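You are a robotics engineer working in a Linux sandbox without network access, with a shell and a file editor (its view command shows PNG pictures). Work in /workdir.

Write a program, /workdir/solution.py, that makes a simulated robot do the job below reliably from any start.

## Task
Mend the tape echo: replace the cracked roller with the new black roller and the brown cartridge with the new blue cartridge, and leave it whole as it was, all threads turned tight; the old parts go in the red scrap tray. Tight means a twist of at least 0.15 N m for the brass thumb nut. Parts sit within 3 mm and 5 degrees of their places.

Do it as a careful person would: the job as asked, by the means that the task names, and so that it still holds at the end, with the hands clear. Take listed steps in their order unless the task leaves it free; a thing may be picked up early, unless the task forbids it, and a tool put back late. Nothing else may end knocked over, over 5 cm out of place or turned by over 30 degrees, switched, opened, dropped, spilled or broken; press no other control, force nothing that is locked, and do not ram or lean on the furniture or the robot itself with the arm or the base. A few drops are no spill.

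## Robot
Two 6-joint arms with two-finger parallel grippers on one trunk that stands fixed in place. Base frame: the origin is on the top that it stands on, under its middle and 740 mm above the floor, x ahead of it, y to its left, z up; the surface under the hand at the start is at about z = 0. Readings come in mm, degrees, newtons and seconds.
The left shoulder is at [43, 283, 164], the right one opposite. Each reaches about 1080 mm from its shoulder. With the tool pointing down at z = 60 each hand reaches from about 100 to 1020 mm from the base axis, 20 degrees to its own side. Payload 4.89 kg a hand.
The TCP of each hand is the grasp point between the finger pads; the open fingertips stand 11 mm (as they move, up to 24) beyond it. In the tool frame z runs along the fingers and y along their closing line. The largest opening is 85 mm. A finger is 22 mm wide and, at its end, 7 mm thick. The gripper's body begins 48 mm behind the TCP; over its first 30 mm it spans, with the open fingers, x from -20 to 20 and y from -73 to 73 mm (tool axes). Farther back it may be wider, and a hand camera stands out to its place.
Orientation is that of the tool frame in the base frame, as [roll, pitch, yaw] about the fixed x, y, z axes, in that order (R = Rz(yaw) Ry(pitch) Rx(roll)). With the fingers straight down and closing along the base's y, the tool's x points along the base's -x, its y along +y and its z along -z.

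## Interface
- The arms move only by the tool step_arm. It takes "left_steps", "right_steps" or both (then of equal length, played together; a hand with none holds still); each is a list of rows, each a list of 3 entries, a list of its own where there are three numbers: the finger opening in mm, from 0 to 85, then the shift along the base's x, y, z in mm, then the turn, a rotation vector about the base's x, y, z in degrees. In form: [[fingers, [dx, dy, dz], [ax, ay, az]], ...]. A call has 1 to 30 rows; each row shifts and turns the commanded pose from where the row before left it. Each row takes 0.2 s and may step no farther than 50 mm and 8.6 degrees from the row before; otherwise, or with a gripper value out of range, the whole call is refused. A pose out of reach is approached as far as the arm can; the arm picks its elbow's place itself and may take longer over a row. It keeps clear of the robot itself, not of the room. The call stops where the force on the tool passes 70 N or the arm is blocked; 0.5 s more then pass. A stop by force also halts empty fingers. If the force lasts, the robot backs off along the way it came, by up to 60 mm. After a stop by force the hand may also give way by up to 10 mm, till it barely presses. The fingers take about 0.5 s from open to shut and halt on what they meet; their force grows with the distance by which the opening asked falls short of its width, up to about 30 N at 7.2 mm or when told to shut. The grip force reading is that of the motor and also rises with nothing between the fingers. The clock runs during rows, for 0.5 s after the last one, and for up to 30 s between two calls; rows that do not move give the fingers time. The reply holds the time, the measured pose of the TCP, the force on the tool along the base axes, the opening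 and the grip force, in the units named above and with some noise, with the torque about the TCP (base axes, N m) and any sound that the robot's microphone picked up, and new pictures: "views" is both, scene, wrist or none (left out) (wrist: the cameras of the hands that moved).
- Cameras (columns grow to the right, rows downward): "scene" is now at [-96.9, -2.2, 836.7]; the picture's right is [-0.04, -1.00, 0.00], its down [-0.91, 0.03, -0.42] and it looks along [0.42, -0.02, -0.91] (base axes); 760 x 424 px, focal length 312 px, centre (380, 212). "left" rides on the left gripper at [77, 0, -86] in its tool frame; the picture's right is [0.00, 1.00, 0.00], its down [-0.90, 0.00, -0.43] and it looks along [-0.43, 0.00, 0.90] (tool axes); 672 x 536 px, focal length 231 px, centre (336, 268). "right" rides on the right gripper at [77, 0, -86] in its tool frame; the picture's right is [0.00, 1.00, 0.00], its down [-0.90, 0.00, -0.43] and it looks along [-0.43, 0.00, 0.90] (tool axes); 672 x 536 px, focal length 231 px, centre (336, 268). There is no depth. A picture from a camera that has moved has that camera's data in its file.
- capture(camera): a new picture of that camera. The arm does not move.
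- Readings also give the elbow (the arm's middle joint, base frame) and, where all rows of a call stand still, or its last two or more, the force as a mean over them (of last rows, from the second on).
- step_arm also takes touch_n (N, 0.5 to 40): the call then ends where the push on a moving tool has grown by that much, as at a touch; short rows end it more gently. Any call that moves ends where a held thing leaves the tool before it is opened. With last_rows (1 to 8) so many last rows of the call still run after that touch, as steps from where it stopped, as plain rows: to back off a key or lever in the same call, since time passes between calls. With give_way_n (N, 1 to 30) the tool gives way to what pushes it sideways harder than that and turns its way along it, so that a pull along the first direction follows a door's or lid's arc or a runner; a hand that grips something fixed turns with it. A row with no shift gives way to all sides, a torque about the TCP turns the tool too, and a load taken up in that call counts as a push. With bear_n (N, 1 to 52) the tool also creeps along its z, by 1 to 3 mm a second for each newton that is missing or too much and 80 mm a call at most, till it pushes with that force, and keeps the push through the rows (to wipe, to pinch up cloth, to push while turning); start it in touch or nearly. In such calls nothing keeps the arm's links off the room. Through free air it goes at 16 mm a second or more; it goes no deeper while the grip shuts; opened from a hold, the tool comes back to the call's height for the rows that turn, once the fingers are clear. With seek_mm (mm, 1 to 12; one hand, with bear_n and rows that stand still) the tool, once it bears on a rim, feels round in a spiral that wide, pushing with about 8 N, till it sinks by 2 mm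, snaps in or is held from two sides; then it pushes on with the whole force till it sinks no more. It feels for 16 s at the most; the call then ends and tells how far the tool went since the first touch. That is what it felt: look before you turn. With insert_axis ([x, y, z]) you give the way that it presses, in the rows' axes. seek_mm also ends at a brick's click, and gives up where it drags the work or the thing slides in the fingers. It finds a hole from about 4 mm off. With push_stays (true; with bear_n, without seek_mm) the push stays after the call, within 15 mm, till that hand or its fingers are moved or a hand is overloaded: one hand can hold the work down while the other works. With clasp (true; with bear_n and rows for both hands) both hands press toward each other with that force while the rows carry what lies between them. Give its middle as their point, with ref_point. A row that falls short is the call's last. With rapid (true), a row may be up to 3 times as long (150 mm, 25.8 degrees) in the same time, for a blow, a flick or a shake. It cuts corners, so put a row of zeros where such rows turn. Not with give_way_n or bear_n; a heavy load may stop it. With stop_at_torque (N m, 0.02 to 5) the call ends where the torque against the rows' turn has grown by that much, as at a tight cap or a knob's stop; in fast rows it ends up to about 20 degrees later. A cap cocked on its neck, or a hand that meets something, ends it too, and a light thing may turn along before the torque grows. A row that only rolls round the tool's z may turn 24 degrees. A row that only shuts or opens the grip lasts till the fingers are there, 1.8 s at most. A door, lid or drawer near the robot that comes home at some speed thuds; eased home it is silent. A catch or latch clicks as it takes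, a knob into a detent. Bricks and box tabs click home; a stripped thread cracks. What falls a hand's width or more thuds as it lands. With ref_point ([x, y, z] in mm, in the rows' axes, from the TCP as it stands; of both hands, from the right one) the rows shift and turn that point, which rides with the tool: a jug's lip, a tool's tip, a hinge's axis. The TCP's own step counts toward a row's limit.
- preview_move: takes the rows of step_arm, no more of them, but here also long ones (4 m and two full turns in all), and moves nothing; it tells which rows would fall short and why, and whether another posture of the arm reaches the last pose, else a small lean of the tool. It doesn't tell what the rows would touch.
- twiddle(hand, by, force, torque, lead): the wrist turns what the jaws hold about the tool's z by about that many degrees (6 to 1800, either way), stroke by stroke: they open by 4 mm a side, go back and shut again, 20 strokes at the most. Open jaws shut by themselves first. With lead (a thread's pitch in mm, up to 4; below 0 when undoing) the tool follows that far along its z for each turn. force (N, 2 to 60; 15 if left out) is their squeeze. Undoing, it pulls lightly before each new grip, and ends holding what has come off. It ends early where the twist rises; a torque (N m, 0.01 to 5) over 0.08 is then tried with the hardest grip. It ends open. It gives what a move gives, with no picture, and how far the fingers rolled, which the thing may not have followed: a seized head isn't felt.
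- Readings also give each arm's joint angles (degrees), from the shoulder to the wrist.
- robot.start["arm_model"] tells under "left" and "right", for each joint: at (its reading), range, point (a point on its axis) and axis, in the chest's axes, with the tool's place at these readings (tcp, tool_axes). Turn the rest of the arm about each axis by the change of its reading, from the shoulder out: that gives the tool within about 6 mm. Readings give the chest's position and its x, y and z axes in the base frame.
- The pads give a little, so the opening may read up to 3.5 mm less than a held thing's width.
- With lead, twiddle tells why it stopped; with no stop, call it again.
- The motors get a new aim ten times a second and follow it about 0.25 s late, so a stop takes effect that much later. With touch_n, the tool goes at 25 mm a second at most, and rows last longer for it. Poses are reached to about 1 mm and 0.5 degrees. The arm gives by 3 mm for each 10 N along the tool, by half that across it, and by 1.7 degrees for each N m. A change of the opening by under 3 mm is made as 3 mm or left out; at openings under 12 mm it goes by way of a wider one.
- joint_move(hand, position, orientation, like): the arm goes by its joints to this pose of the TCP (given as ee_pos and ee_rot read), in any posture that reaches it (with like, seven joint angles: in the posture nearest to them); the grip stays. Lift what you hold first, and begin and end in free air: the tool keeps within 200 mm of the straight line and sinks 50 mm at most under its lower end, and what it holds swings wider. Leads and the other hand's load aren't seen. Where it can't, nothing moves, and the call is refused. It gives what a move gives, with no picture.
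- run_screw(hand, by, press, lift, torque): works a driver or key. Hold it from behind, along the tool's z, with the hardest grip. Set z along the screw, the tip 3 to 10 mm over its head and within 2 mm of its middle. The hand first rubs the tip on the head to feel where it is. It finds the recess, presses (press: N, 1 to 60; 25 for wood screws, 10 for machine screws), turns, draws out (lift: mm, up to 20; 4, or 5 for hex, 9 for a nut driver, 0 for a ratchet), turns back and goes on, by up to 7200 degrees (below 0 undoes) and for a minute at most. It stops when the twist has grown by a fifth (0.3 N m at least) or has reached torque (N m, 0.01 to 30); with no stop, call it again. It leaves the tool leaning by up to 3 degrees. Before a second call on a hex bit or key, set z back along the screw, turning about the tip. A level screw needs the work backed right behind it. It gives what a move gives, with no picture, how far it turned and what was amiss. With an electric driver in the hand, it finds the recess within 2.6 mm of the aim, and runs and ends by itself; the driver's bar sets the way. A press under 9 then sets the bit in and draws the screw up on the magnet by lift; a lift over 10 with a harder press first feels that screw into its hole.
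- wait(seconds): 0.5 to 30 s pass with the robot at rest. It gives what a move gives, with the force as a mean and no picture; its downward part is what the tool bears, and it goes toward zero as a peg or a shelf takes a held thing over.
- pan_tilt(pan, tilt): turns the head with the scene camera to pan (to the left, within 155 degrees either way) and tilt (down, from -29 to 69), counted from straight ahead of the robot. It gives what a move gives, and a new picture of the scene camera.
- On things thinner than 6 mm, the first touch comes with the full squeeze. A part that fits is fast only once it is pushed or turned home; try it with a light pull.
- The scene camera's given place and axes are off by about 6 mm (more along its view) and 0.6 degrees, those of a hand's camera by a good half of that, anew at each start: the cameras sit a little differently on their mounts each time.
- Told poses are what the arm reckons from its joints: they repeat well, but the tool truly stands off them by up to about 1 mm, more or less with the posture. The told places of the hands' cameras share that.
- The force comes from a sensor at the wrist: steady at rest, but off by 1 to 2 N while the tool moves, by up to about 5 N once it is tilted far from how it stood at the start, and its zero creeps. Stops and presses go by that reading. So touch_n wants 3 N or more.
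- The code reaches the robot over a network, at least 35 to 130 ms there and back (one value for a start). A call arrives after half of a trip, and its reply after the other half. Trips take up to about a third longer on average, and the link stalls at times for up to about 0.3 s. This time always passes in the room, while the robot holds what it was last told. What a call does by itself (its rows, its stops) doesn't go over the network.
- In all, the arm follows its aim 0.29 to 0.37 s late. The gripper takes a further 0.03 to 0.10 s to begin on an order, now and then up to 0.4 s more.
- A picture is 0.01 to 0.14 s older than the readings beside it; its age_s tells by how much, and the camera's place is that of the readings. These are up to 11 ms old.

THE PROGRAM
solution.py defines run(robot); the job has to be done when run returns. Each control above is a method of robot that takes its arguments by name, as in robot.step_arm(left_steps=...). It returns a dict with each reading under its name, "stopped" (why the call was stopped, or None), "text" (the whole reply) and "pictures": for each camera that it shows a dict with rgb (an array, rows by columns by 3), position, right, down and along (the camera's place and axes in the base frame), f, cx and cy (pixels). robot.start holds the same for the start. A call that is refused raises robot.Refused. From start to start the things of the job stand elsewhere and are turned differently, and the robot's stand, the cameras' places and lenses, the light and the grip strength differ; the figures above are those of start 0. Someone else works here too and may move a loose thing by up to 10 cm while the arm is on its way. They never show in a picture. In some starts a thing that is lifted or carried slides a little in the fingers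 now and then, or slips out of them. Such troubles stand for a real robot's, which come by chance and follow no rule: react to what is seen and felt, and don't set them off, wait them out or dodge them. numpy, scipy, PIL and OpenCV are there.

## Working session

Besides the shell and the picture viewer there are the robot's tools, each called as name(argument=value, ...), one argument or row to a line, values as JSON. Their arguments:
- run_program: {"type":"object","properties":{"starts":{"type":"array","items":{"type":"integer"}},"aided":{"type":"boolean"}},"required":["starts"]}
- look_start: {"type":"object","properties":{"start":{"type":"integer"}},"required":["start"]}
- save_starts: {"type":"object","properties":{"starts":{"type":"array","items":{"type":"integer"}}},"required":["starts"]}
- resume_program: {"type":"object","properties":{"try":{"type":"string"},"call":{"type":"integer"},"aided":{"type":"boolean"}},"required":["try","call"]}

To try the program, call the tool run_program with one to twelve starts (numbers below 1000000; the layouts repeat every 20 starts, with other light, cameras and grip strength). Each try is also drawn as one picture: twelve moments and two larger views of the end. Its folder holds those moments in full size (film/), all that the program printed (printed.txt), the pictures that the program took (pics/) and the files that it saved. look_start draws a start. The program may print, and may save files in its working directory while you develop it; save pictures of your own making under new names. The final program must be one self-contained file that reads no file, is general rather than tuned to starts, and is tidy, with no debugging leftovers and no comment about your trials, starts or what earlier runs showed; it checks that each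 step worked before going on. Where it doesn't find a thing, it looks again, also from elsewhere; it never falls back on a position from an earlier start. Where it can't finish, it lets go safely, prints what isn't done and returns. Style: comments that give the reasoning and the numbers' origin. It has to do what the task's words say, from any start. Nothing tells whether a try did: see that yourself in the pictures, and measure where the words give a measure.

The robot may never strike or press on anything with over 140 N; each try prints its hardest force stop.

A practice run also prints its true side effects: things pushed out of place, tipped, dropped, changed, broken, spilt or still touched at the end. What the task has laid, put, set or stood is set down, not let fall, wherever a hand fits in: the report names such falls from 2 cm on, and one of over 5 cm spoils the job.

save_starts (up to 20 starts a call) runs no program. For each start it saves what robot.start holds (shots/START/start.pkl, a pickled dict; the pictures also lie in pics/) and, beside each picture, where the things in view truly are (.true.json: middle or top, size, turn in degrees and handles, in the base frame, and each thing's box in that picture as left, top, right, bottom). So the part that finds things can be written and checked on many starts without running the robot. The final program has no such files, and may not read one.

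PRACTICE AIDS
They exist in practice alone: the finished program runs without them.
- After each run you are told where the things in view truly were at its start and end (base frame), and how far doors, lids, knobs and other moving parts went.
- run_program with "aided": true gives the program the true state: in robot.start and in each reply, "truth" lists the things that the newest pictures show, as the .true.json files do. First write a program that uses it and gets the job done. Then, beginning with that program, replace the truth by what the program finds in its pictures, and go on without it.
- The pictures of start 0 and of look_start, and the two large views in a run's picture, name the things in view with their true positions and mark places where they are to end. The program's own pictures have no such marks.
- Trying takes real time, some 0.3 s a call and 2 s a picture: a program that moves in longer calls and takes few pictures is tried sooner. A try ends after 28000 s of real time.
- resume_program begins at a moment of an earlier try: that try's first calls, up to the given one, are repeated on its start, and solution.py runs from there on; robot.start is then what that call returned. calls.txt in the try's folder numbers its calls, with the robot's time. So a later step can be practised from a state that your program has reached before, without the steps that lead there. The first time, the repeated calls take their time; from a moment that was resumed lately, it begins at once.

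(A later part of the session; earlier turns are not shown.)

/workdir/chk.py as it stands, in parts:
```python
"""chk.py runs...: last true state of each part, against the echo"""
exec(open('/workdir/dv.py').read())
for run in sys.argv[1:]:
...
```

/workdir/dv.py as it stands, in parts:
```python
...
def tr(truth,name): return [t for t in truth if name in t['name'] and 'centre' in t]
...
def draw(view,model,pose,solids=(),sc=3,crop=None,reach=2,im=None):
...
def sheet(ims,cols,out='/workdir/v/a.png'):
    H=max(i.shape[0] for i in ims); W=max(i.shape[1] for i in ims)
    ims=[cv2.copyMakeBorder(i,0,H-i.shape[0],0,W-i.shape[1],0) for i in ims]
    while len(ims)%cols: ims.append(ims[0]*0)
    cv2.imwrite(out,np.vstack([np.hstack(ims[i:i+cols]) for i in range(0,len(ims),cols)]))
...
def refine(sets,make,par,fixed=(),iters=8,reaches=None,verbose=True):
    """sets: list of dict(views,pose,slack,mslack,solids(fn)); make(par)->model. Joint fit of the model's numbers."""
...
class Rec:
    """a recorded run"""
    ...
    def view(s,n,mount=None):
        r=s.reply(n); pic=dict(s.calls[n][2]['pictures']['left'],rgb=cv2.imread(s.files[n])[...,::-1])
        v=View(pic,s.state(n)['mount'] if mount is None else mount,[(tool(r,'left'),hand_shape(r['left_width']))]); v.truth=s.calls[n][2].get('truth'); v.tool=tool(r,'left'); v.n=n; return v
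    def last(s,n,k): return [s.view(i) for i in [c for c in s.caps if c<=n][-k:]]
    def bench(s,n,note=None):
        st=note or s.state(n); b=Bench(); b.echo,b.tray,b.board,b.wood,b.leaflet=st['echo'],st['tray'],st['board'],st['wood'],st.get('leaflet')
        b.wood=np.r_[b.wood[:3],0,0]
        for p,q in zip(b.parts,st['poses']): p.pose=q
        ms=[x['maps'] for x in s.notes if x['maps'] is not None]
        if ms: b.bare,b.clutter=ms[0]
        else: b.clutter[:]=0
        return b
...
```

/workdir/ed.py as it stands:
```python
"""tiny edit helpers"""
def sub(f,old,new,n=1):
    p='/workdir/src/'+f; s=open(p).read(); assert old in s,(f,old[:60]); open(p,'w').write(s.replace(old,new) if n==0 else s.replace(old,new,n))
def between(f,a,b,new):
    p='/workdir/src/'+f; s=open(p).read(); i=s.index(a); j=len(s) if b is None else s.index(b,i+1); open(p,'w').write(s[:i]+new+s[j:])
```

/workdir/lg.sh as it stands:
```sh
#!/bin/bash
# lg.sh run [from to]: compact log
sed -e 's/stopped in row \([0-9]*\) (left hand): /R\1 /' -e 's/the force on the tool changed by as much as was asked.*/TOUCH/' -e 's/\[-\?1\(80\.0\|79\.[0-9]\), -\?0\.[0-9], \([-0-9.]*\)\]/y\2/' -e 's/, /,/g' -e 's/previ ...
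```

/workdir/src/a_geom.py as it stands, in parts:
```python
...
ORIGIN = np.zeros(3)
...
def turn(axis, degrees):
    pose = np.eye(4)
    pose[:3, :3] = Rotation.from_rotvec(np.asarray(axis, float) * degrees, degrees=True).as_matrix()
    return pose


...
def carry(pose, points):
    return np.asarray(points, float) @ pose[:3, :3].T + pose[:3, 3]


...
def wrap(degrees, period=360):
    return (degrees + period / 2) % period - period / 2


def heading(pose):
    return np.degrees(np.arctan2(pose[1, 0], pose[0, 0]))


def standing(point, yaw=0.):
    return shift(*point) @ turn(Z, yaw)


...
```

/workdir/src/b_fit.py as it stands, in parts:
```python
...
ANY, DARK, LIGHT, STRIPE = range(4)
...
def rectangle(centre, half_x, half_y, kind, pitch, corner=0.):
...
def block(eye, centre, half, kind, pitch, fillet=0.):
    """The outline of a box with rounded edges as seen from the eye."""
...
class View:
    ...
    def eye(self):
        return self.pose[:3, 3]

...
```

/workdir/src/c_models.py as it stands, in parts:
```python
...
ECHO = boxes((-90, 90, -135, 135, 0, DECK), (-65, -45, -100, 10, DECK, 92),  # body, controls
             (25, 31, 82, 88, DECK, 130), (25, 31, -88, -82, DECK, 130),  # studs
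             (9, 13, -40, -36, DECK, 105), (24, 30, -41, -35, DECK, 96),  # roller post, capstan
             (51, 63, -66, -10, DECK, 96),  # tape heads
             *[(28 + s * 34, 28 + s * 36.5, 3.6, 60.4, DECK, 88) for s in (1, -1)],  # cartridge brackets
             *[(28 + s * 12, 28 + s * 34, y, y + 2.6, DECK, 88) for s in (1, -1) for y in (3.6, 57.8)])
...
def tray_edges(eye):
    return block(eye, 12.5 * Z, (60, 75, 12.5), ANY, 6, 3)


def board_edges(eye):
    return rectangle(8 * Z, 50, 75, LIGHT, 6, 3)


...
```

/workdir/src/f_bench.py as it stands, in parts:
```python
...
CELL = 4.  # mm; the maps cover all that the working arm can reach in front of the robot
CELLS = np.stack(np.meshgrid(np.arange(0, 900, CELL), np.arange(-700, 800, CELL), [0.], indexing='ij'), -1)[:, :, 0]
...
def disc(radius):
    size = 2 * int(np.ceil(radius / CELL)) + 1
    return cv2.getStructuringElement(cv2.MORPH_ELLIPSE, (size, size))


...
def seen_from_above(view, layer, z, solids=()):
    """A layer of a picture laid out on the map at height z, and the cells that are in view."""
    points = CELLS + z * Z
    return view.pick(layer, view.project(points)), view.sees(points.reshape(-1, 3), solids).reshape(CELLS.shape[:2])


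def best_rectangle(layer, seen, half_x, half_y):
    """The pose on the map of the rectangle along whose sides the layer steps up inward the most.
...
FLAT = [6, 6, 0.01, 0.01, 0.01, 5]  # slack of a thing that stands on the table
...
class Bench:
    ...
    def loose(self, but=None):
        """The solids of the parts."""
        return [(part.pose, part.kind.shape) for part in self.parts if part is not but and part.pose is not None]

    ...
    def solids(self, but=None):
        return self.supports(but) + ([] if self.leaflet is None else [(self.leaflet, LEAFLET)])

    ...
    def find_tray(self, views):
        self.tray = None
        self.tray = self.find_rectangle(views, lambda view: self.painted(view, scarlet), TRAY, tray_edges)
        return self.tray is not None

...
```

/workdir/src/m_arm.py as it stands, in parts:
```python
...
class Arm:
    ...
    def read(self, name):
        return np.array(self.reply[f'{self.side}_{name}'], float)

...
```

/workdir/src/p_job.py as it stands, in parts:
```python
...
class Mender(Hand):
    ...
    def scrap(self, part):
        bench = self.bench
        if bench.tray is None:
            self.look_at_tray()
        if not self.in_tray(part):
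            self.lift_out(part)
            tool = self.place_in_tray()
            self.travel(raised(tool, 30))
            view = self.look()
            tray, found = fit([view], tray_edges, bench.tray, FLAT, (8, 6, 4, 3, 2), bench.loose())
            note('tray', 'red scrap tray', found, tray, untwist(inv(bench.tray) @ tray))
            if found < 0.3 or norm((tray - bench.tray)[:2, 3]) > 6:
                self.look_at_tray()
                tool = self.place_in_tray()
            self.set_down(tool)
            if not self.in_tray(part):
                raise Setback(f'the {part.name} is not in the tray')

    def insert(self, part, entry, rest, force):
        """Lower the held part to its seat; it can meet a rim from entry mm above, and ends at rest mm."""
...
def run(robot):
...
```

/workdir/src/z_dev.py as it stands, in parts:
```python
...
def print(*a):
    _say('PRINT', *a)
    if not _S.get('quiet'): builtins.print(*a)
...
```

```bash
cd /workdir; cat > /tmp/e.py <<'E'
import sys; sys.path.insert(0,'/workdir')
from ed import *
between('f_bench.py',"def best_rectangle(","FLAT = [6, 6",'''def likely_rectangles(layers, half_x, half_y):
    """Poses on the map of rectangles along whose sides the (layer, seen) pairs step up inward; the best first.

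    The steps are capped, so that four faint sides count for more than one glaring one.
    """
    slopes, found = [], []
    for layer, seen in layers:
        slope = np.dstack([cv2.Sobel(layer, cv2.CV_32F, *order, ksize=5) / 32 for order in ((0, 1), (1, 0))])
        slopes.append(np.nan_to_num(slope) * cv2.erode(seen.astype(np.uint8), disc(8))[..., None])
    rim = rectangle(ORIGIN, half_x, half_y, ANY, 2)
    for yaw in range(-90, 90, 4):
        fits, frame = 0, turn(Z, yaw)
        for axis in (0, 1):
            kernel = np.zeros((61, 61), np.float32)
            np.add.at(kernel, tuple(np.round(carry(frame, rim[:, :3])[:, :2].T / CELL + 30).astype(int)),
                      -rim[:, 6 + axis] / len(rim))
            steps = sum(np.clip(slope @ frame[:2, axis], -0.1, 0.1) for slope in slopes)
            fits += cv2.filter2D(steps.astype(np.float32), -1, kernel)
        peaks = np.argwhere((fits == cv2.dilate(fits, np.ones((7, 7)))) & (fits > 0.7 * fits.max()))
        found += [(fits[i, j], yaw, i, j) for i, j in peaks]
    return [standing(CELLS[i, j], yaw) for _, yaw, i, j in sorted(found, reverse=True)[:20]]


''')
between('f_bench.py',"        best, (half_x, half_y, height) = (0.4, None)","    def find_tray(",'''        best, (half_x, half_y, height) = (0.45, None), shape[:, 1].max(0)
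        layers = [seen_from_above(view, layer_of(view), height, self.solids()) for view in views]
        for guess in likely_rectangles(layers, half_x, half_y) if views else ():
            pose, found = fit(views, model, guess, FLAT, (6, 4, 3, 2, 2), self.solids())
            best = max(best, (found, pose), key=lambda pair: pair[0])
        return best[1]

''')
E
python3 /tmp/e.py; cat > /tmp/t8.py <<'E'
exec(open('/workdir/dv.py').read())
from multiprocessing import Pool
_fit=fit
def one(run):
    global fit
    R=Rec(run); N=[x for x in R.notes if x['tag']=='done' and x['name'].startswith('find')]
    if not N: return ''
    N=N[0]; b=R.bench(N['n'],N); b.tray=b.board=None
    for p in (b.cartridges[1],b.rollers[1]): p.pose=None
    vs=[R.view(c,N['mount']) for c in R.caps[:3]]; s=run[9:]
    for name,f,attr in (('red scrap tray',b.find_tray,'tray'),('spares board',b.find_board,'board')):
        t=[x for x in [tr(R.calls[c][2].get('truth') or [],name) for c in R.caps] if x][0][0]; got=[]
        def fit(*a):
            r=_fit(*a); got.append(r); return r
        f(vs); P=getattr(b,attr); ok=[norm(p[:2,3]-t['centre'][:2])<6 and abs(wrap(heading(p)-t['yaw']-90,180))<4 for p,q in got]
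        s+=' | %s rank %s q %.2f wrong %.2f'%(None if P is None else norm(P[:2,3]-t['centre'][:2]).round(1),ok.index(True) if any(ok) else None,max([q for (p,q),o in zip(got,ok) if o]+[0]),max([q for (p,q),o in zip(got,ok) if not o]+[0]))
    return s
with Pool(2) as p: print('\n'.join(p.map(one,sorted(os.path.basename(p) for p in glob.glob('runs/028_*')+glob.glob('runs/03[12]_*')))))
E
OMP_NUM_THREADS=1 python3 /tmp/t8.py
```

```text
0 | 1.9 rank 0 q 0.72 wrong 0.49 | 0.9 rank 0 q 0.77 wrong 0.40
1 | 1.3 rank 0 q 0.69 wrong 0.52 | 0.7 rank 1 q 0.73 wrong 0.48
12 | 0.8 rank 0 q 0.69 wrong 0.46 | 1.0 rank 1 q 0.85 wrong 0.17
2 | 1.3 rank 0 q 0.83 wrong 0.47 | 0.9 rank 0 q 0.78 wrong 0.23
3 | 1.6 rank 0 q 0.69 wrong 0.46 | 0.6 rank 0 q 0.79 wrong 0.41
9 | 3.0 rank 0 q 0.80 wrong 0.45 | 2.3 rank 0 q 0.70 wrong 0.28
104 | 0.7 rank 0 q 0.76 wrong 0.49 | 1.0 rank 2 q 0.71 wrong 0.47
105 | 1.2 rank 0 q 0.78 wrong 0.53 | 0.4 rank 0 q 0.85 wrong 0.40
106 | 1.4 rank 0 q 0.70 wrong 0.42 | 1.3 rank 0 q 0.70 wrong 0.39
107 | 2.0 rank 0 q 0.72 wrong 0.53 | 1.1 rank 0 q 0.65 wrong 0.38

110 | 3.1 rank 0 q 0.70 wrong 0.54 | 1.1 rank 2 q 0.73 wrong 0.42
111 | 0.7 rank 0 q 0.68 wrong 0.45 | 0.8 rank 9 q 0.72 wrong 0.25
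112 | 0.7 rank 0 q 0.59 wrong 0.51 | None rank None q 0.00 wrong 0.21
113 | 1.0 rank 0 q 0.68 wrong 0.44 | 1.2 rank 10 q 0.75 wrong 0.14
114 | 0.6 rank 0 q 0.62 wrong 0.46 | 0.4 rank 0 q 0.87 wrong 0.48
116 | 1.4 rank 0 q 0.54 wrong 0.54 | 1.0 rank 0 q 0.83 wrong 0.61
117 | 2.8 rank 0 q 0.71 wrong 0.50 | 0.9 rank 0 q 0.81 wrong 0.39
100 | 2.4 rank 0 q 0.71 wrong 0.52 | 0.8 rank 2 q 0.81 wrong 0.18
101 | 0.6 rank 0 q 0.69 wrong 0.53 | 1.4 rank 0 q 0.73 wrong 0.50
102 | 0.3 rank 0 q 0.80 wrong 0.47 | 0.8 rank 7 q 0.77 wrong 0.21
103 | 1.3 rank 0 q 0.63 wrong 0.51 | 1.0 rank 0 q 0.77 wrong 0.40
108 | 2.7 rank 0 q 0.70 wrong 0.49 | 0.9 rank 0 q 0.65 wrong 0.33
109 | 2.6 rank 0 q 0.79 wrong 0.54 | 1.7 rank 0 q 0.71 wrong 0.29
115 | 1.6 rank 2 q 0.72 wrong 0.50 | 1.4 rank 0 q 0.80 wrong 0.41
118 | 0.3 rank 0 q 0.80 wrong 0.54 | 1.1 rank 5 q 0.78 wrong 0.43
119 | 1.7 rank 0 q 0.73 wrong 0.49 | 0.5 rank 3 q 0.74 wrong 0.40
133 | 2.0 rank 0 q 0.66 wrong 0.52 | 0.8 rank 5 q 0.79 wrong 0.16
136 | 0.7 rank 0 q 0.59 wrong 0.49 | 0.8 rank 0 q 0.85 wrong 0.29
137 | 1.4 rank 0 q 0.62 wrong 0.44 | 1.4 rank 0 q 0.83 wrong 0.37
```

```bash
cd /workdir; cat > /tmp/t9.py <<'E'
exec(open('/workdir/dv.py').read())
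sets=[];ims=[]
for run in ('031_start116','031_start112','032_start136','032_start103','031_start114','032_start109'):
    R=Rec(run); N=[x for x in R.notes if x['tag']=='done' and x['name'].startswith('scrap the cracked')][0]; b=R.bench(N['n'],N)
    vs=R.last(N['n'],3); t=[x for x in [tr(R.calls[c][2].get('truth') or [],'red scrap') for c in R.caps] if x][0][0]; T=standing(t['centre'][:2]+[0],t['yaw']+90)
    sets.append(dict(views=vs,pose=T,slack=[1,1,.01,.01,.01,.5],solids=lambda P,b=b:[(b.echo,ECHO)]+b.loose()))
    ims.append(draw(vs[-1],tray_edges,T,sc=2,crop=420))
sheet(ims,3)
def make(p):
    def edges(eye):
        top=rectangle(p['h']*Z,p['hx'],p['hy'],ANY,6,8); base=rectangle(p['bz']*Z,p['bx'],p['by'],ANY,6,8)
        facing=lambda r:((eye-r[:,:3])*r[:,6:9]).sum(1)>p['k']*eye[2]
        return np.vstack([top[~facing(top)],base[facing(base)]])
    return edges
for k in (0,.1):
    par=refine(sets,make,dict(h=24.5,hx=59.9,hy=74.9,bz=1,bx=58.5,by=73.5,k=k),fixed=('k',)); print([round(S['q'],2) for S in sets])
print([round(fit(S['views'],tray_edges,S['pose'],FLAT,(3,2,2),S['solids'](0))[1],2) for S in sets])
E
python3 /tmp/t9.py
```

```text
{'h': 24.98, 'hx': 58.05, 'hy': 73.3, 'bz': -2.17, 'bx': 56.86, 'by': 71.33, 'k': 0.0} median |res| 0.304
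[np.float64(0.89), np.float64(0.86), np.float64(0.97), np.float64(0.8), np.float64(0.93), np.float64(0.9)]
{'h': 24.69, 'hx': 58.19, 'hy': 73.42, 'bz': 5.01, 'bx': 58.95, 'by': 73.71, 'k': 0.1} median |res| 0.266
[np.float64(0.88), np.float64(0.9), np.float64(0.97), np.float64(0.86), np.float64(0.96), np.float64(0.89)]
[np.float64(0.53), np.float64(0.67), np.float64(0.4), np.float64(0.53), np.float64(0.51), np.float64(0.44)]
```

```bash
cd /workdir; cat >> /tmp/t9.py <<'E'
for c,h,f in ((13.5,(58.3,73.4,11.2),0),(13,(58.6,73.7,12),1.5),(13,(59,74,12.5),3),(14,(58.5,73.5,11),1),(13,(58.2,73.4,11.7),0)):
    m=lambda eye:block(eye,c*Z,h,ANY,6,f)
    print(c,h,f,[round(float(fit(S['views'],m,S['pose'],FLAT,(3,2,2),S['solids'](0))[1]),2) for S in sets])
E
python3 /tmp/t9.py | tail -5
```

```text
13.5 (58.3, 73.4, 11.2) 0 [0.81, 0.82, 0.86, 0.77, 0.78, 0.8]
13 (58.6, 73.7, 12) 1.5 [0.8, 0.8, 0.87, 0.79, 0.79, 0.79]
13 (59, 74, 12.5) 3 [0.8, 0.76, 0.86, 0.78, 0.8, 0.8]
14 (58.5, 73.5, 11) 1 [0.81, 0.8, 0.86, 0.81, 0.76, 0.8]
13 (58.2, 73.4, 11.7) 0 [0.81, 0.82, 0.86, 0.76, 0.79, 0.8]
```

```bash
cd /workdir; cat > /tmp/e.py <<'E'
import sys; sys.path.insert(0,'/workdir')
from ed import *
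between('c_models.py',"def tray_edges(","def board_edges(",'''def tray_edges(eye):
    """The foot of the walls that face the eye, and the rim of the others."""
    rim, foot = (rectangle(z * Z, 58.3, 73.4, ANY, 6, 8) for z in (24.8, 3))
    facing = ((eye - rim[:, :3]) * rim[:, 6:9]).sum(1) > 0.1 * eye[2]
    return np.vstack([rim[~facing], foot[facing]])


''')
between('f_bench.py',"    The steps are capped, so","FLAT = [6, 6",'''    The steps are capped and the strongest side is left out, so that four faint sides beat a glaring edge.
    """
    slopes, found = [], []
    for layer, seen in layers:
        slope = np.dstack([cv2.Sobel(layer, cv2.CV_32F, *order, ksize=5) / 32 for order in ((0, 1), (1, 0))])
        slopes.append(np.nan_to_num(slope) * cv2.erode(seen.astype(np.uint8), disc(8))[..., None])
    rim = rectangle(ORIGIN, half_x, half_y, ANY, 2)
    for yaw in range(-90, 90, 4):
        sides, frame = [], turn(Z, yaw)
        for out in (X, -X, Y, -Y):
            side, kernel = carry(frame, rim[rim[:, 6:9] @ out > 0.5, :3]), np.zeros((61, 61), np.float32)
            np.add.at(kernel, tuple(np.round(side[:, :2].T / CELL + 30).astype(int)), 1 / len(side))
            steps = sum(np.clip(slope @ carry(frame, -out)[:2], -0.1, 0.1) for slope in slopes)
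            sides.append(cv2.filter2D(steps.astype(np.float32), -1, kernel))
        fits = np.sum(sides, axis=0) - np.max(sides, axis=0)
        peaks = np.argwhere((fits == cv2.dilate(fits, np.ones((7, 7)))) & (fits > 0.7 * fits.max()))
        found += [(fits[i, j], yaw, i, j) for i, j in peaks]
    return [standing(CELLS[i, j], yaw) for _, yaw, i, j in sorted(found, reverse=True)[:30]]


''')
E
python3 /tmp/e.py;  OMP_NUM_THREADS=1 python3 /tmp/t8.py
```

```text
0 | 1.1 rank 0 q 0.90 wrong 0.57 | 0.9 rank 0 q 0.77 wrong 0.40
1 | 2.2 rank 0 q 0.88 wrong 0.57 | 0.7 rank 4 q 0.73 wrong 0.48
12 | 1.0 rank 0 q 0.86 wrong 0.46 | 1.0 rank 0 q 0.85 wrong 0.39
2 | 1.5 rank 0 q 0.96 wrong 0.54 | 0.9 rank 1 q 0.78 wrong 0.26
3 | 1.4 rank 0 q 0.90 wrong 0.52 | 0.6 rank 0 q 0.79 wrong 0.41
9 | 4.4 rank 0 q 0.89 wrong 0.46 | 2.3 rank 8 q 0.70 wrong 0.46
104 | 2.0 rank 0 q 0.89 wrong 0.60 | 1.0 rank 5 q 0.71 wrong 0.38
105 | 1.1 rank 0 q 0.91 wrong 0.55 | 0.4 rank 0 q 0.85 wrong 0.40
106 | 1.3 rank 0 q 0.86 wrong 0.40 | 1.3 rank 0 q 0.70 wrong 0.39
107 | 0.7 rank 0 q 0.88 wrong 0.55 | 1.1 rank 0 q 0.65 wrong 0.38

110 | 2.9 rank 0 q 0.95 wrong 0.53 | 1.1 rank 0 q 0.73 wrong 0.41
111 | 1.6 rank 0 q 0.86 wrong 0.45 | 0.8 rank 11 q 0.72 wrong 0.25
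112 | 0.9 rank 0 q 0.86 wrong 0.48 | 0.6 rank 25 q 0.82 wrong 0.36
113 | 2.7 rank 0 q 0.90 wrong 0.56 | 1.4 rank 2 q 0.75 wrong 0.35
114 | 1.3 rank 0 q 0.85 wrong 0.51 | 0.4 rank 0 q 0.87 wrong 0.40
116 | 0.2 rank 0 q 0.85 wrong 0.47 | 1.0 rank 0 q 0.83 wrong 0.44
117 | 2.2 rank 0 q 0.79 wrong 0.45 | 0.9 rank 0 q 0.81 wrong 0.25
100 | 1.3 rank 0 q 0.88 wrong 0.61 | 0.8 rank 0 q 0.81 wrong 0.40
101 | 1.0 rank 0 q 0.92 wrong 0.45 | 1.4 rank 2 q 0.73 wrong 0.50
102 | 0.5 rank 0 q 0.92 wrong 0.58 | 0.8 rank 4 q 0.77 wrong 0.20
103 | 1.4 rank 0 q 0.81 wrong 0.47 | 1.0 rank 0 q 0.77 wrong 0.40
108 | 3.7 rank 0 q 0.81 wrong 0.45 | 0.9 rank 0 q 0.65 wrong 0.29
109 | 3.1 rank 0 q 0.91 wrong 0.44 | 1.7 rank 8 q 0.71 wrong 0.44
115 | 1.7 rank 0 q 0.88 wrong 0.47 | 1.4 rank 0 q 0.80 wrong 0.41
118 | 1.2 rank 0 q 0.95 wrong 0.74 | 1.1 rank 4 q 0.78 wrong 0.45
119 | 1.0 rank 0 q 0.96 wrong 0.61 | None rank None q 0.00 wrong 0.41
133 | 2.1 rank 0 q 0.90 wrong 0.44 | 0.8 rank 2 q 0.79 wrong 0.38
136 | 1.6 rank 0 q 0.83 wrong 0.42 | 0.8 rank 0 q 0.85 wrong 0.26
137 | 1.4 rank 0 q 0.87 wrong 0.37 | 1.4 rank 0 q 0.83 wrong 0.19
```

```bash
cd /workdir; cat > /tmp/t7.py <<'E'
exec(open('/workdir/dv.py').read())
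ims=[]
for run in ('032_start119','031_start112','031_start111'):
    R=Rec(run); N=[x for x in R.notes if x['tag']=='done' and x['name'].startswith('find')][0]; b=R.bench(N['n'],N); T=b.board; b.board=None
    for p in (b.cartridges[1],b.rollers[1]): p.pose=None
    vs=[R.view(c,N['mount']) for c in R.caps[:3]]
    def paleness(view):
        red, yellow, light = np.moveaxis(view.tint - b.wood, 2, 0)[:3]
        return np.where((abs(red) < 0.3) & (abs(yellow) < 0.25), light - red, np.nan).astype(np.float32)
    for v in vs[:2]:
        for k in range(2):
            L,seen=seen_from_above(v,paleness(v) if k else v.rgb,8,b.solids())
            im=np.dstack([np.nan_to_num(np.clip(L*150+128,0,255))]*3) if k else L[...,::-1]
            im=(im*seen[...,None]).astype('u1')[20:170,130:330][::-1,::-1]; ims.append(cv2.resize(im,None,fx=1.7,fy=1.7))
sheet(ims,4)
E
python3 /tmp/t7.py
```

```text
(no output)
```

View /workdir/v/a.png

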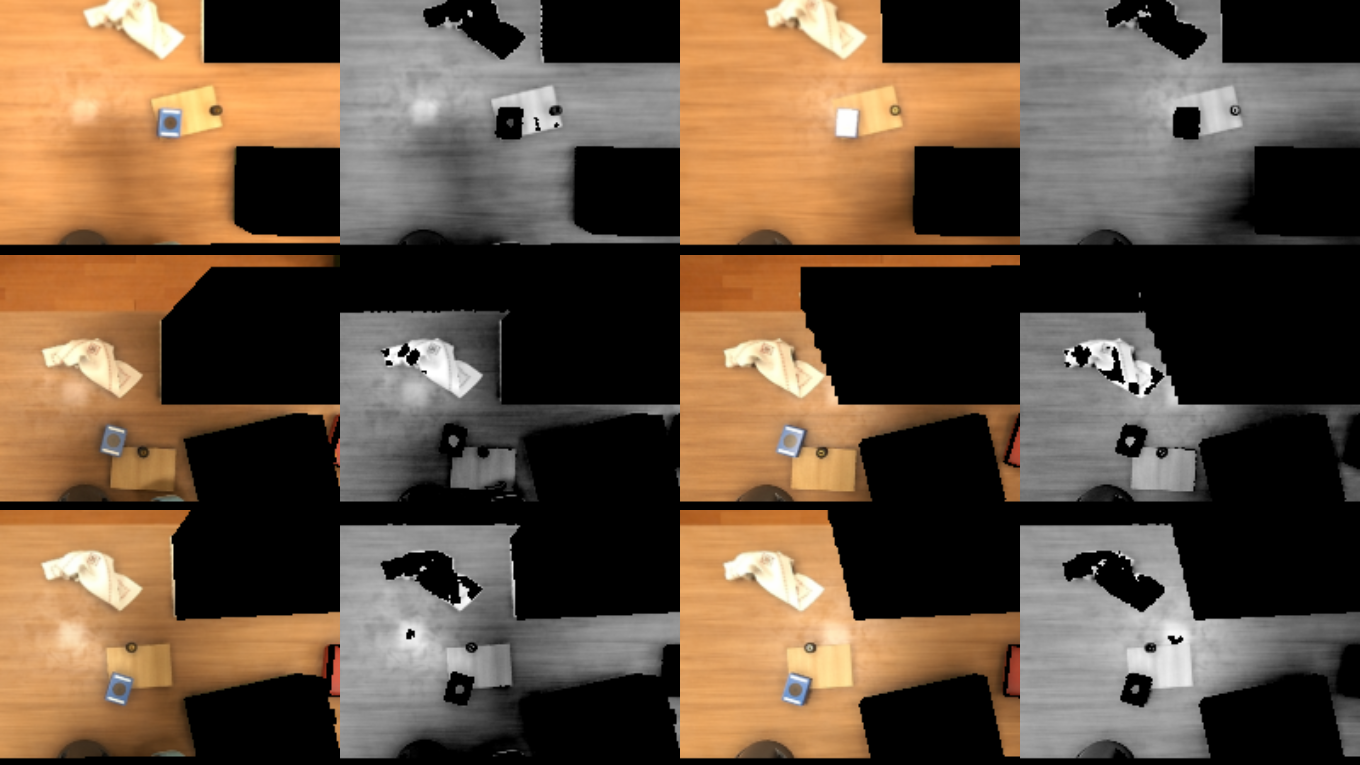

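```bash
cd /workdir; cat > /tmp/e.py <<'E'
import sys; sys.path.insert(0,'/workdir')
from ed import *
sub('f_bench.py',"""        slopes.append(np.nan_to_num(slope) * cv2.erode(seen.astype(np.uint8), disc(8))[..., None])
""","""        slope = np.nan_to_num(slope) * cv2.erode(seen.astype(np.uint8), disc(8))[..., None]
        slopes.append(slope - cv2.medianBlur(cv2.blur(slope, (9, 9)), 5))  # glare and shadows slope gently
""")
sub('f_bench.py',"-0.1, 0.1) for slope","-CAPV, CAPV) for slope")
E
python3 /tmp/e.py; cat > /tmp/t10.py <<'E'
exec(open('/workdir/dv.py').read())
from multiprocessing import Pool
def one(run):
    global CAPV
    R=Rec(run); N=[x for x in R.notes if x['tag']=='done' and x['name'].startswith('find')]
    if not N: return []
    N=N[0]; b=R.bench(N['n'],N); b.board=None
    for p in (b.cartridges[1],b.rollers[1]): p.pose=None
    vs=[R.view(c,N['mount']) for c in R.caps[:3]]; t=[x for x in [tr(R.calls[c][2].get('truth') or [],'spares board') for c in R.caps] if x][0][0]
    def paleness(view):
        red, yellow, light = np.moveaxis(view.tint - b.wood, 2, 0)[:3]
        return np.where((abs(red) < 0.3) & (abs(yellow) < 0.25), light - red, np.nan).astype(np.float32)
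    L=[seen_from_above(v,paleness(v),8,b.solids()) for v in vs]; out=[]
    for CAPV in (.1,.2,.3):
        ok=[norm(p[:2,3]-t['centre'][:2])<10 and abs(wrap(heading(p)-t['yaw']-90,180))<6 for p in likely_rectangles(L,50,75)]
        out.append(ok.index(True) if any(ok) else 99)
    return out
with Pool(2) as p: print(np.array([r for r in p.map(one,sorted(os.path.basename(p) for p in glob.glob('runs/028_*')+glob.glob('runs/03[12]_*'))) if r]).T)
E
OMP_NUM_THREADS=1 python3 /tmp/t10.py
```

```text
[[0 1 0 1 0 0 0 0 0 0 0 0 8 4 0 0 0 0 0 2 0 0 0 0 0 3 0 0 0]
 [0 0 0 0 0 0 0 0 0 0 0 0 0 0 0 0 0 0 0 0 0 0 0 0 0 0 0 0 0]
 [0 0 0 0 0 0 0 0 0 0 0 0 0 0 0 0 0 0 0 0 0 0 0 0 0 0 0 0 0]]
```

```bash
cd /workdir; sed -i 's/cv2.medianBlur(cv2.blur(slope, (9, 9)), 5))/cv2.blur(slope, (9, 9)))/' src/f_bench.py; OMP_NUM_THREADS=1 python3 /tmp/t10.py; sed -i 's/-CAPV, CAPV/-0.25, 0.25/; s/sorted(found, reverse=True)\[:30\]/sorted(found, reverse=True)[:10]/' src/f_bench.py; OMP_NUM_THREADS=1 python3 /tmp/t8.py | awk '{print $1,$3,$5,$7,$11,$13,$15}' | tr '\n' ';'; echo; ./lg.sh 032_start118 100 330 | grep -v "confirm\| pv\|echo echo" | cut -c1-125 | awk 'NR<75'
```

```text
[[1 1 0 1 0 0 0 0 0 1 0 0 7 2 0 0 0 0 0 2 0 0 0 0 0 2 0 0 0]
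 [0 0 0 0 0 0 0 0 0 0 0 0 0 0 0 0 0 0 0 0 0 0 0 0 0 0 0 0 0]
 [0 0 0 0 0 0 0 0 0 0 0 0 0 0 0 0 0 0 0 0 0 0 0 0 0 0 0 0 0]]
0 1.2 0 0.90 0.9 0 0.77;1 2.2 0 0.88 0.7 0 0.73;12 1.0 0 0.86 1.0 0 0.85;2 1.6 0 0.96 0.9 0 0.78;3 1.4 0 0.90 0.6 0 0.79;9 4.1 0 0.89 2.3 0 0.70;104 2.0 0 0.89 1.0 0 0.71;105 1.1 0 0.89 0.4 0 0.85;106 1.3 0 0.86 1.3 0 0.70;107 0.6 0 0.87 1.1 0 0.65;      ;110 2.9 0 0.95 1.1 0 0.73;111 1.5 0 0.85 0.8 0 0.72;112 0.9 0 0.86 0.6 0 0.82;113 2.5 0 0.90 1.4 0 0.75;114 1.3 0 0.85 0.4 0 0.87;116 0.2 0 0.85 1.0 0 0.83;117 2.2 0 0.79 0.9 0 0.81;100 1.4 0 0.88 0.8 0 0.81;101 1.0 0 0.92 1.4 0 0.73;102 0.5 0 0.91 0.8 0 0.77;103 1.4 0 0.80 1.0 0 0.77;108 3.6 0 0.80 0.9 0 0.65;109 3.2 0 0.91 1.7 0 0.71;115 1.8 0 0.88 1.4 0 0.80;118 1.1 0 0.95 1.1 0 0.78;119 1.0 0 0.96 0.5 0 0.74;133 2.0 0 0.90 0.8 0 0.79;136 1.6 0 0.83 0.8 0 0.85;137 1.4 0 0.87 1.4 0 0.83;
101 t205 step 10 [221.7,-136.9,189.0] y-120.1 F [0.6,-0.4,0.0] w 85.3 
 * 102 inspect right thumb nut 0.91 [ 221.3 -137.4 124.7] yaw -1.0 | err [0.3 0.6 1.1] t0 y-91.0
104 t213 step 30 [221.5,-137.2,184.7] y10.8 F [1.5,0.4,0.3] w 37.6 
105 t215 step 10 [221.5,-137.0,183.1] y-40.4 F [0.8,0.1,-0.3] w 37.6 
107 t217 step 2 [221.5,-137.1,175.4] y-40.4 F [1.4,-0.9,-0.3] w 37.6 
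108 t219 step 8 touch_n=6 [221.6,-137.2,143.1] y-40.4 F [1.0,-0.4,0.0] w 37.6 
110 t220 step 3 [221.1,-137.9,143.7] y-40.4 F [-1.8,-2.2,1.5] w 25.6 
 * 111 hold right thumb nut 0.91 [ 221. -137. 124.] tilt 0.4 yaw 139.6 | err [ 0. 1. -0.6] t0 y-91.0 [ 0.53 -0.63 -0.75 0.04 
112 t222 step 14 [222.3,-137.0,154.1] y54.7 F [1.5,0.0,1.1] w 0.0 R5 the held thing left the tool; the commanded pose is now 
PRINT Trying again: the nut could not be turned.
113 t224 step 3 [222.3,-137.0,154.1] y54.7 F [0.6,0.3,0.1] w 12.0 
115 t226 step 4 [222.3,-137.1,183.8] y54.7 F [0.7,0.0,-0.9] w 12.0 
117 t230 step 19 [222.4,-137.2,199.8] y179.9 F [0.6,-0.2,-0.3] w 85.3 
120 t233 step 10 [222.5,-137.3,199.7] y120.0 F [1.1,-0.2,-0.1] w 85.3 
 * 121 inspect right thumb nut 0.92 [ 222.1 -137.2 124.6] yaw -1.0 | err [0.1 0.8 1. ] t0 y-174.0
123 t239 step 25 [222.2,-137.3,183.3] y-40.4 F [0.1,-0.2,0.1] w 38.0 
125 t241 step 2 [222.3,-137.4,174.8] y-40.4 F [0.2,0.5,0.6] w 38.0 
126 t243 step 8 touch_n=6 [222.5,-137.6,143.2] y-40.4 F [0.0,-1.0,0.3] w 38.0 
128 t245 step 3 [222.3,-137.8,143.1] y-40.5 F [-0.7,-1.6,0.9] w 26.0 
 * 129 hold right thumb nut 0.94 [ 221.9 -137.1 124.3] tilt 0.2 yaw 139.5 | err [-0.1 0.9 0.7] t0 y-174.0 [ 0.4 -0.36 -0.3 0.
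130 t248 step 14 [221.8,-137.3,143.4] y-80.7 F [0.5,-0.9,0.3] w 26.0 
131 t252 step 15 [221.9,-137.3,143.6] y-40.6 F [0.7,-0.5,0.0] w 35.9 
132 t254 step 3 [221.7,-137.5,143.7] y-40.5 F [0.0,-2.0,0.3] w 26.0 
133 t258 step 14 [221.8,-137.4,144.0] y-80.5 F [0.5,-0.8,-0.5] w 26.0 
134 t262 step 15 [221.8,-137.5,144.4] y-40.4 F [0.6,0.2,-0.4] w 35.9 
135 t263 step 3 [221.7,-137.6,144.4] y-40.5 F [0.1,0.1,0.1] w 26.0 
136 t266 step 14 [221.8,-137.7,144.8] y-80.5 F [0.7,-0.9,0.1] w 26.0 
137 t270 step 15 [221.8,-137.8,144.8] y-40.7 F [0.5,0.2,-0.5] w 35.9 
138 t272 step 3 [221.8,-137.8,144.9] y-40.6 F [0.6,0.5,0.5] w 26.0 
139 t275 step 14 [221.8,-137.6,145.6] y-80.7 F [0.8,0.0,-1.0] w 26.0 
140 t279 step 15 [222.5,-137.5,146.0] y-40.6 F [0.9,-0.3,-0.3] w 35.9 
141 t281 step 3 [222.3,-137.6,145.8] y-40.5 F [0.0,-0.6,-0.7] w 26.0 
142 t284 step 14 [221.8,-137.4,146.0] y-80.7 F [-0.1,-0.2,-0.5] w 26.0 
143 t286 step 3 [221.8,-137.4,146.0] y-80.5 F [0.3,-0.5,-8.0] w 26.0 
144 t288 step 2 [221.8,-137.4,146.1] y-80.4 F [-0.2,0.0,-0.6] w 26.0 
145 t292 step 15 [222.0,-137.8,146.2] y-40.3 F [1.1,-0.5,-0.5] w 35.9 
146 t294 step 3 [222.0,-137.8,146.3] y-40.4 F [0.9,-0.1,-0.3] w 25.6 
147 t297 step 14 [222.1,-138.0,147.1] y-80.8 F [0.4,-0.7,-0.3] w 26.0 
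148 t299 step 3 [222.1,-137.9,147.1] y-80.7 F [1.1,-5.1,-6.1] w 26.0 
149 t300 step 2 [222.1,-137.9,147.1] y-80.7 F [0.8,-3.5,-0.8] w 26.0 
150 t304 step 15 [222.2,-137.7,146.8] y-40.5 F [0.5,0.2,-0.3] w 35.7 
151 t305 step 3 [222.2,-137.8,146.9] y-40.4 F [0.1,0.5,0.9] w 25.6 
152 t309 step 14 [221.9,-137.2,147.7] y-80.9 F [-0.1,-0.2,-0.4] w 26.0 
153 t310 step 3 [221.9,-137.2,147.7] y-80.8 F [-2.1,-1.9,-7.3] w 26.0 
154 t311 step 2 [222.0,-137.2,147.7] y-80.7 F [-3.1,-0.6,-0.1] w 26.0 
155 t315 step 15 [222.4,-137.4,147.4] y-40.5 F [0.9,-1.0,-0.5] w 35.7 
156 t316 step 3 [222.1,-137.8,147.5] y-40.5 F [-0.1,-2.5,-0.4] w 25.6 
157 t320 step 14 [221.9,-138.1,148.2] y-80.5 F [-2.2,-0.4,-0.7] w 26.0 
158 t321 step 3 [221.9,-138.1,148.2] y-80.5 F [1.0,-1.6,-10.1] w 26.0 
159 t322 step 2 [221.9,-138.1,148.3] y-80.6 F [0.0,-0.1,-1.1] w 26.0 
160 t326 step 15 [222.3,-137.6,148.3] y-40.7 F [0.1,-0.6,-0.7] w 35.7 
161 t328 step 3 [222.1,-137.9,148.4] y-40.6 F [-0.8,-1.8,-0.4] w 25.6 
162 t332 step 14 [221.8,-138.3,148.9] y-80.9 F [0.9,-0.4,-0.7] w 26.0 
163 t333 step 3 [221.8,-138.2,149.0] y-80.6 F [1.1,-5.4,-7.7] w 26.0 
164 t334 step 2 [221.8,-138.2,149.0] y-80.5 F [1.1,-3.5,-0.6] w 26.0 
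165 t338 step 15 [221.8,-138.1,149.0] y-40.4 F [0.6,0.0,-0.8] w 35.7 
166 t340 step 3 [221.9,-138.0,149.1] y-40.6 F [1.3,0.9,0.0] w 25.6 
167 t343 step 14 [222.0,-137.7,149.5] y-80.9 F [0.6,0.1,-0.4] w 25.6 
168 t344 step 3 [222.0,-137.7,149.6] y-80.6 F [1.5,-0.5,-9.1] w 25.6 
169 t346 step 2 [222.0,-137.7,149.6] y-80.6 F [1.3,0.7,-0.3] w 25.6 
170 t350 step 15 [222.1,-138.0,150.8] y-40.7 F [0.0,-0.5,-0.3] w 35.7 
171 t352 step 3 [222.2,-137.9,154.0] y-40.7 F [0.0,2.0,6.1] w 0.0 
172 t354 step 3 [222.2,-137.8,152.9] y-40.7 F [0.2,0.1,-1.0] w 39.9 
PRINT Trying again: the fingers missed the right thumb nut.
173 t356 step 3 [222.2,-137.8,152.9] y-40.7 F [0.4,0.0,-1.3] w 52.1 
175 t357 step 3 [222.2,-137.7,180.2] y-40.7 F [1.0,-0.3,-0.3] w 52.1 
177 t364 step 30 [221.8,-137.5,198.9] y-179.8 F [0.2,0.3,-0.5] w 84.8 
178 t365 step 1 [221.6,-137.7,199.4] y-180.0 F [0.3,0.3,-0.4] w 84.8 
181 t368 step 10 [221.6,-137.6,199.1] y-120.1 F [1.0,-0.2,-0.4] w 84.8 
 * 182 inspect right thumb nut 0.91 [ 222.1 -137.3 124.5] yaw -0.6 | err [0.1 0.7 0.9] t0 y-165.0
184 t375 step 30 [222.1,-137.8,185.4] y10.6 F [1.1,-0.1,-0.6] w 38.0 
185 t378 step 10 [221.9,-138.0,183.1] y-40.5 F [0.4,0.2,-0.7] w 38.0 
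187 t379 step 2 [221.8,-136.9,174.2] y-40.5 F [1.2,0.0,0.8] w 38.0 
188 t382 step 8 touch_n=6 [221.8,-137.2,142.5] y-40.5 F [1.2,-0.1,-0.4] w 38.0 
```

```bash
cd /workdir; cat > /tmp/t11.py <<'E'
exec(open('/workdir/dv.py').read())
def story(run,a,b):
    R=Rec(run); s=''
    for n,c in enumerate(R.calls):
        if not a<=n<=b: continue
        r=c[2]
        if c[0]=='step_arm' and len(c[1].get('left_steps',()))==14 and abs(c[1]['left_steps'][0][2][2])>15:
            s+=' S%d(z%.1f T%.2f g%.0f%s)'%(n,r['left_ee_pos'][2],r['left_wrist_torque'][2],r['left_grasp_force'],' LEFT' if r['stopped'] else '')
        for x in R.notes:
            if x['n']==n and x['tag']=='inspect' and 'nut' in x['name']:
                t=min(tr(r['truth'],'nut'),key=lambda t:norm(t['centre']-x['pose'][:3,3])); s+='\n [%d %s z%s y%s]'%(n,x['name'][:2],t['centre'][2],t['yaw'])
    print(run,s)
story('032_start118',0,520); story('032_start119',0,360); story('032_start109',0,160)
E
python3 /tmp/t11.py; cat runs/032_start118/printed.txt | head; python3 - <<'E'
exec(open('/workdir/dv.py').read())
R=Rec('032_start118'); print(R.calls[112][2]['text'][-500:])
E
```

```text
032_start118 
 [49 le z122.0 y-91.0] S59(z144.4 T0.00 g29) S62(z144.7 T0.00 g29) S65(z146.2 T-0.03 g29) S68(z146.0 T-0.01 g29) S71(z147.1 T-0.02 g28) S76(z147.6 T0.00 g28) S81(z148.0 T0.00 g29)
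 [96 le z7.0 y-53.0]
 [102 ri z122.0 y-91.0] S112(z154.1 T0.00 g19 LEFT)
 [121 ri z122.0 y-174.0] S130(z143.4 T-0.16 g29) S133(z144.0 T-0.15 g28) S136(z144.8 T-0.15 g29) S139(z145.6 T-0.21 g29) S142(z146.0 T-0.23 g29) S147(z147.1 T-0.19 g29) S152(z147.7 T-0.16 g29) S157(z148.2 T-0.22 g28) S162(z148.9 T-0.28 g28) S167(z149.5 T-0.29 g28)
 [182 ri z122.0 y-165.0] S192(z143.0 T-0.23 g29) S195(z143.8 T-0.17 g28) S198(z144.4 T-0.30 g29) S201(z145.6 T-0.22 g28) S204(z146.0 T-0.20 g28) S209(z146.8 T-0.22 g28) S214(z147.3 T-0.28 g29) S219(z148.3 T-0.26 g28) S224(z149.3 T-0.26 g28) S229(z149.8 T-0.23 g29) S234(z150.2 T-0.35 g29) S239(z154.0 T0.00 g21 LEFT)
 [248 ri z122.0 y-150.0] S258(z143.5 T-0.18 g28) S261(z143.9 T-0.04 g28) S264(z144.8 T0.02 g29) S267(z145.7 T-0.08 g29) S270(z146.6 T0.00 g29) S275(z147.3 T0.10 g28) S280(z147.9 T0.06 g29) S285(z148.5 T0.08 g29) S290(z149.2 T0.08 g29) S295(z149.7 T0.01 g28) S300(z154.8 T-0.02 g5)
 [310 ri z122.0 y-142.0] S320(z143.1 T0.00 g28) S323(z144.1 T-0.02 g29) S326(z144.7 T-0.02 g29) S329(z145.3 T-0.04 g29) S332(z146.0 T-0.04 g29) S337(z146.7 T-0.06 g28) S342(z147.7 T-0.05 g29) S347(z148.1 T-0.06 g29) S352(z148.9 T-0.06 g28) S357(z149.4 T-0.03 g29) S362(z150.6 T0.00 g29)
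 [372 ri z122.0 y-133.0] S382(z143.7 T-0.09 g28) S385(z144.7 T-0.11 g28) S388(z145.1 T-0.12 g29) S391(z145.8 T-0.14 g30) S394(z146.3 T-0.13 g29) S399(z147.5 T-0.16 g29) S404(z147.9 T-0.17 g29) S409(z148.9 T-0.17 g29) S414(z149.3 T-0.21 g29) S419(z150.0 T-0.20 g29) S424(z153.9 T0.00 g24 LEFT)
 [433 ri z122.0 y-123.0] S443(z143.2 T-0.20 g29) S446(z143.8 T-0.23 g29) S449(z144.8 T-0.02 g29) S452(z145.4 T0.01 g28) S455(z145.8 T-0.03 g29) S458(z147.1 T-0.02 g28) S463(z147.6 T-0.02 g29) S468(z148.0 T-0.01 g29) S473(z148.7 T0.00 g29)
 [488 ri z7.0 y-113.0]
032_start119 
 [49 le z122.0 y-91.0] S58(z143.1 T0.00 g41) S61(z143.7 T0.00 g41) S64(z144.8 T-0.01 g41) S67(z145.3 T-0.03 g41) S70(z146.1 T-0.01 g40) S75(z146.9 T-0.01 g41) S80(z147.5 T0.00 g41)
 [96 le z7.0 y-157.0]
 [102 ri z122.0 y-91.0] S112(z143.0 T-0.10 g41) S115(z143.2 T-0.13 g41) S118(z143.8 T-0.14 g41) S121(z144.6 T-0.19 g40) S124(z145.1 T-0.19 g41) S127(z146.2 T-0.22 g41) S132(z146.9 T-0.25 g41) S137(z147.7 T-0.26 g41) S142(z148.3 T-0.32 g41) S147(z149.1 T-0.34 g41) S152(z149.7 T-0.33 g41) S157(z150.2 T-0.40 g40)
 [168 ri z122.0 y-160.0] S178(z140.4 T-0.45 g41) S181(z143.2 T-0.42 g40) S184(z143.8 T-0.45 g42) S187(z144.6 T-0.39 g41) S190(z144.9 T-0.57 g40) S195(z145.8 T-0.45 g40) S200(z146.5 T-0.25 g41) S205(z147.4 T-0.20 g41) S210(z148.3 T-0.08 g41) S215(z148.8 T-0.01 g41) S220(z149.3 T0.12 g41) S225(z150.1 T0.12 g40)
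 [241 ri z122.0 y-140.0] S251(z142.5 T0.07 g40) S254(z143.2 T0.01 g41) S257(z144.0 T0.00 g40) S260(z144.4 T-0.06 g41) S263(z145.0 T0.15 g41) S266(z146.1 T-0.25 g41) S271(z147.0 T-0.03 g40) S276(z148.1 T-0.03 g40) S281(z148.8 T-0.04 g41) S286(z149.4 T0.00 g42) S291(z149.9 T-0.02 g41) S296(z150.6 T0.00 g40)
 [310 ri z127.0 y-16.0] S320(z147.7 T0.00 g41)
 [335 ri z7.0 y-113.0]
032_start109 
 [55 le z122.0 y-88.0] S64(z143.0 T-0.03 g35) S67(z143.5 T0.03 g35) S70(z144.3 T0.03 g34) S73(z144.9 T-0.01 g35) S76(z146.1 T-0.03 g34) S79(z146.1 T-0.01 g34) S84(z147.6 T-0.01 g34)
 [99 le z7.0 y-53.0]
 [105 ri z122.0 y-88.0] S115(z142.9 T0.00 g35) S118(z143.7 T0.00 g35) S121(z144.3 T0.03 g35) S124(z144.8 T0.00 g35) S127(z145.3 T-0.02 g35) S130(z146.0 T0.00 g35) S135(z146.8 T0.01 g34)
 [150 ri z7.0 y-98.0]
Trying again: the nut could not be turned.
Trying again: the fingers missed the right thumb nut.
Trying again: the nut could not be turned.
Trying again: stopped in row 2 (left hand): the held thing left the tool; the commanded pose is now the measured one.
Trying again: stopped in row 2 (left hand): the held thing left the tool; the commanded pose is now the measured one.
Trying again: the nut could not be turned.
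The tape echo is mended, and the old parts are in the tray.
_force: [1.0, -0.4, -0.1]
right_wrist_torque: [0.05, 0.13, -0.01]
right_width: 85.3
right_grasp_force: 0.1
right_joint angles: [-159.9, 4.1, 0.0, 67.5, 71.6, 89.9, -15.2]
right_elbow: [34.0, -437.0, 588.1]
left joints allow a turn about the tool's z of: [110.0, -240.0]
chest position: [0.1, -0.1, 164.2]
chest axes: [[1.0, 0.0, 0.0], [0.0, 1.0, 0.0], [0.0, 0.0, 1.0]]
head pan, tilt: [-4.3, 67.5]
stopped in row 5 (left hand): the held thing left the tool; the commanded pose is now the measured one
```

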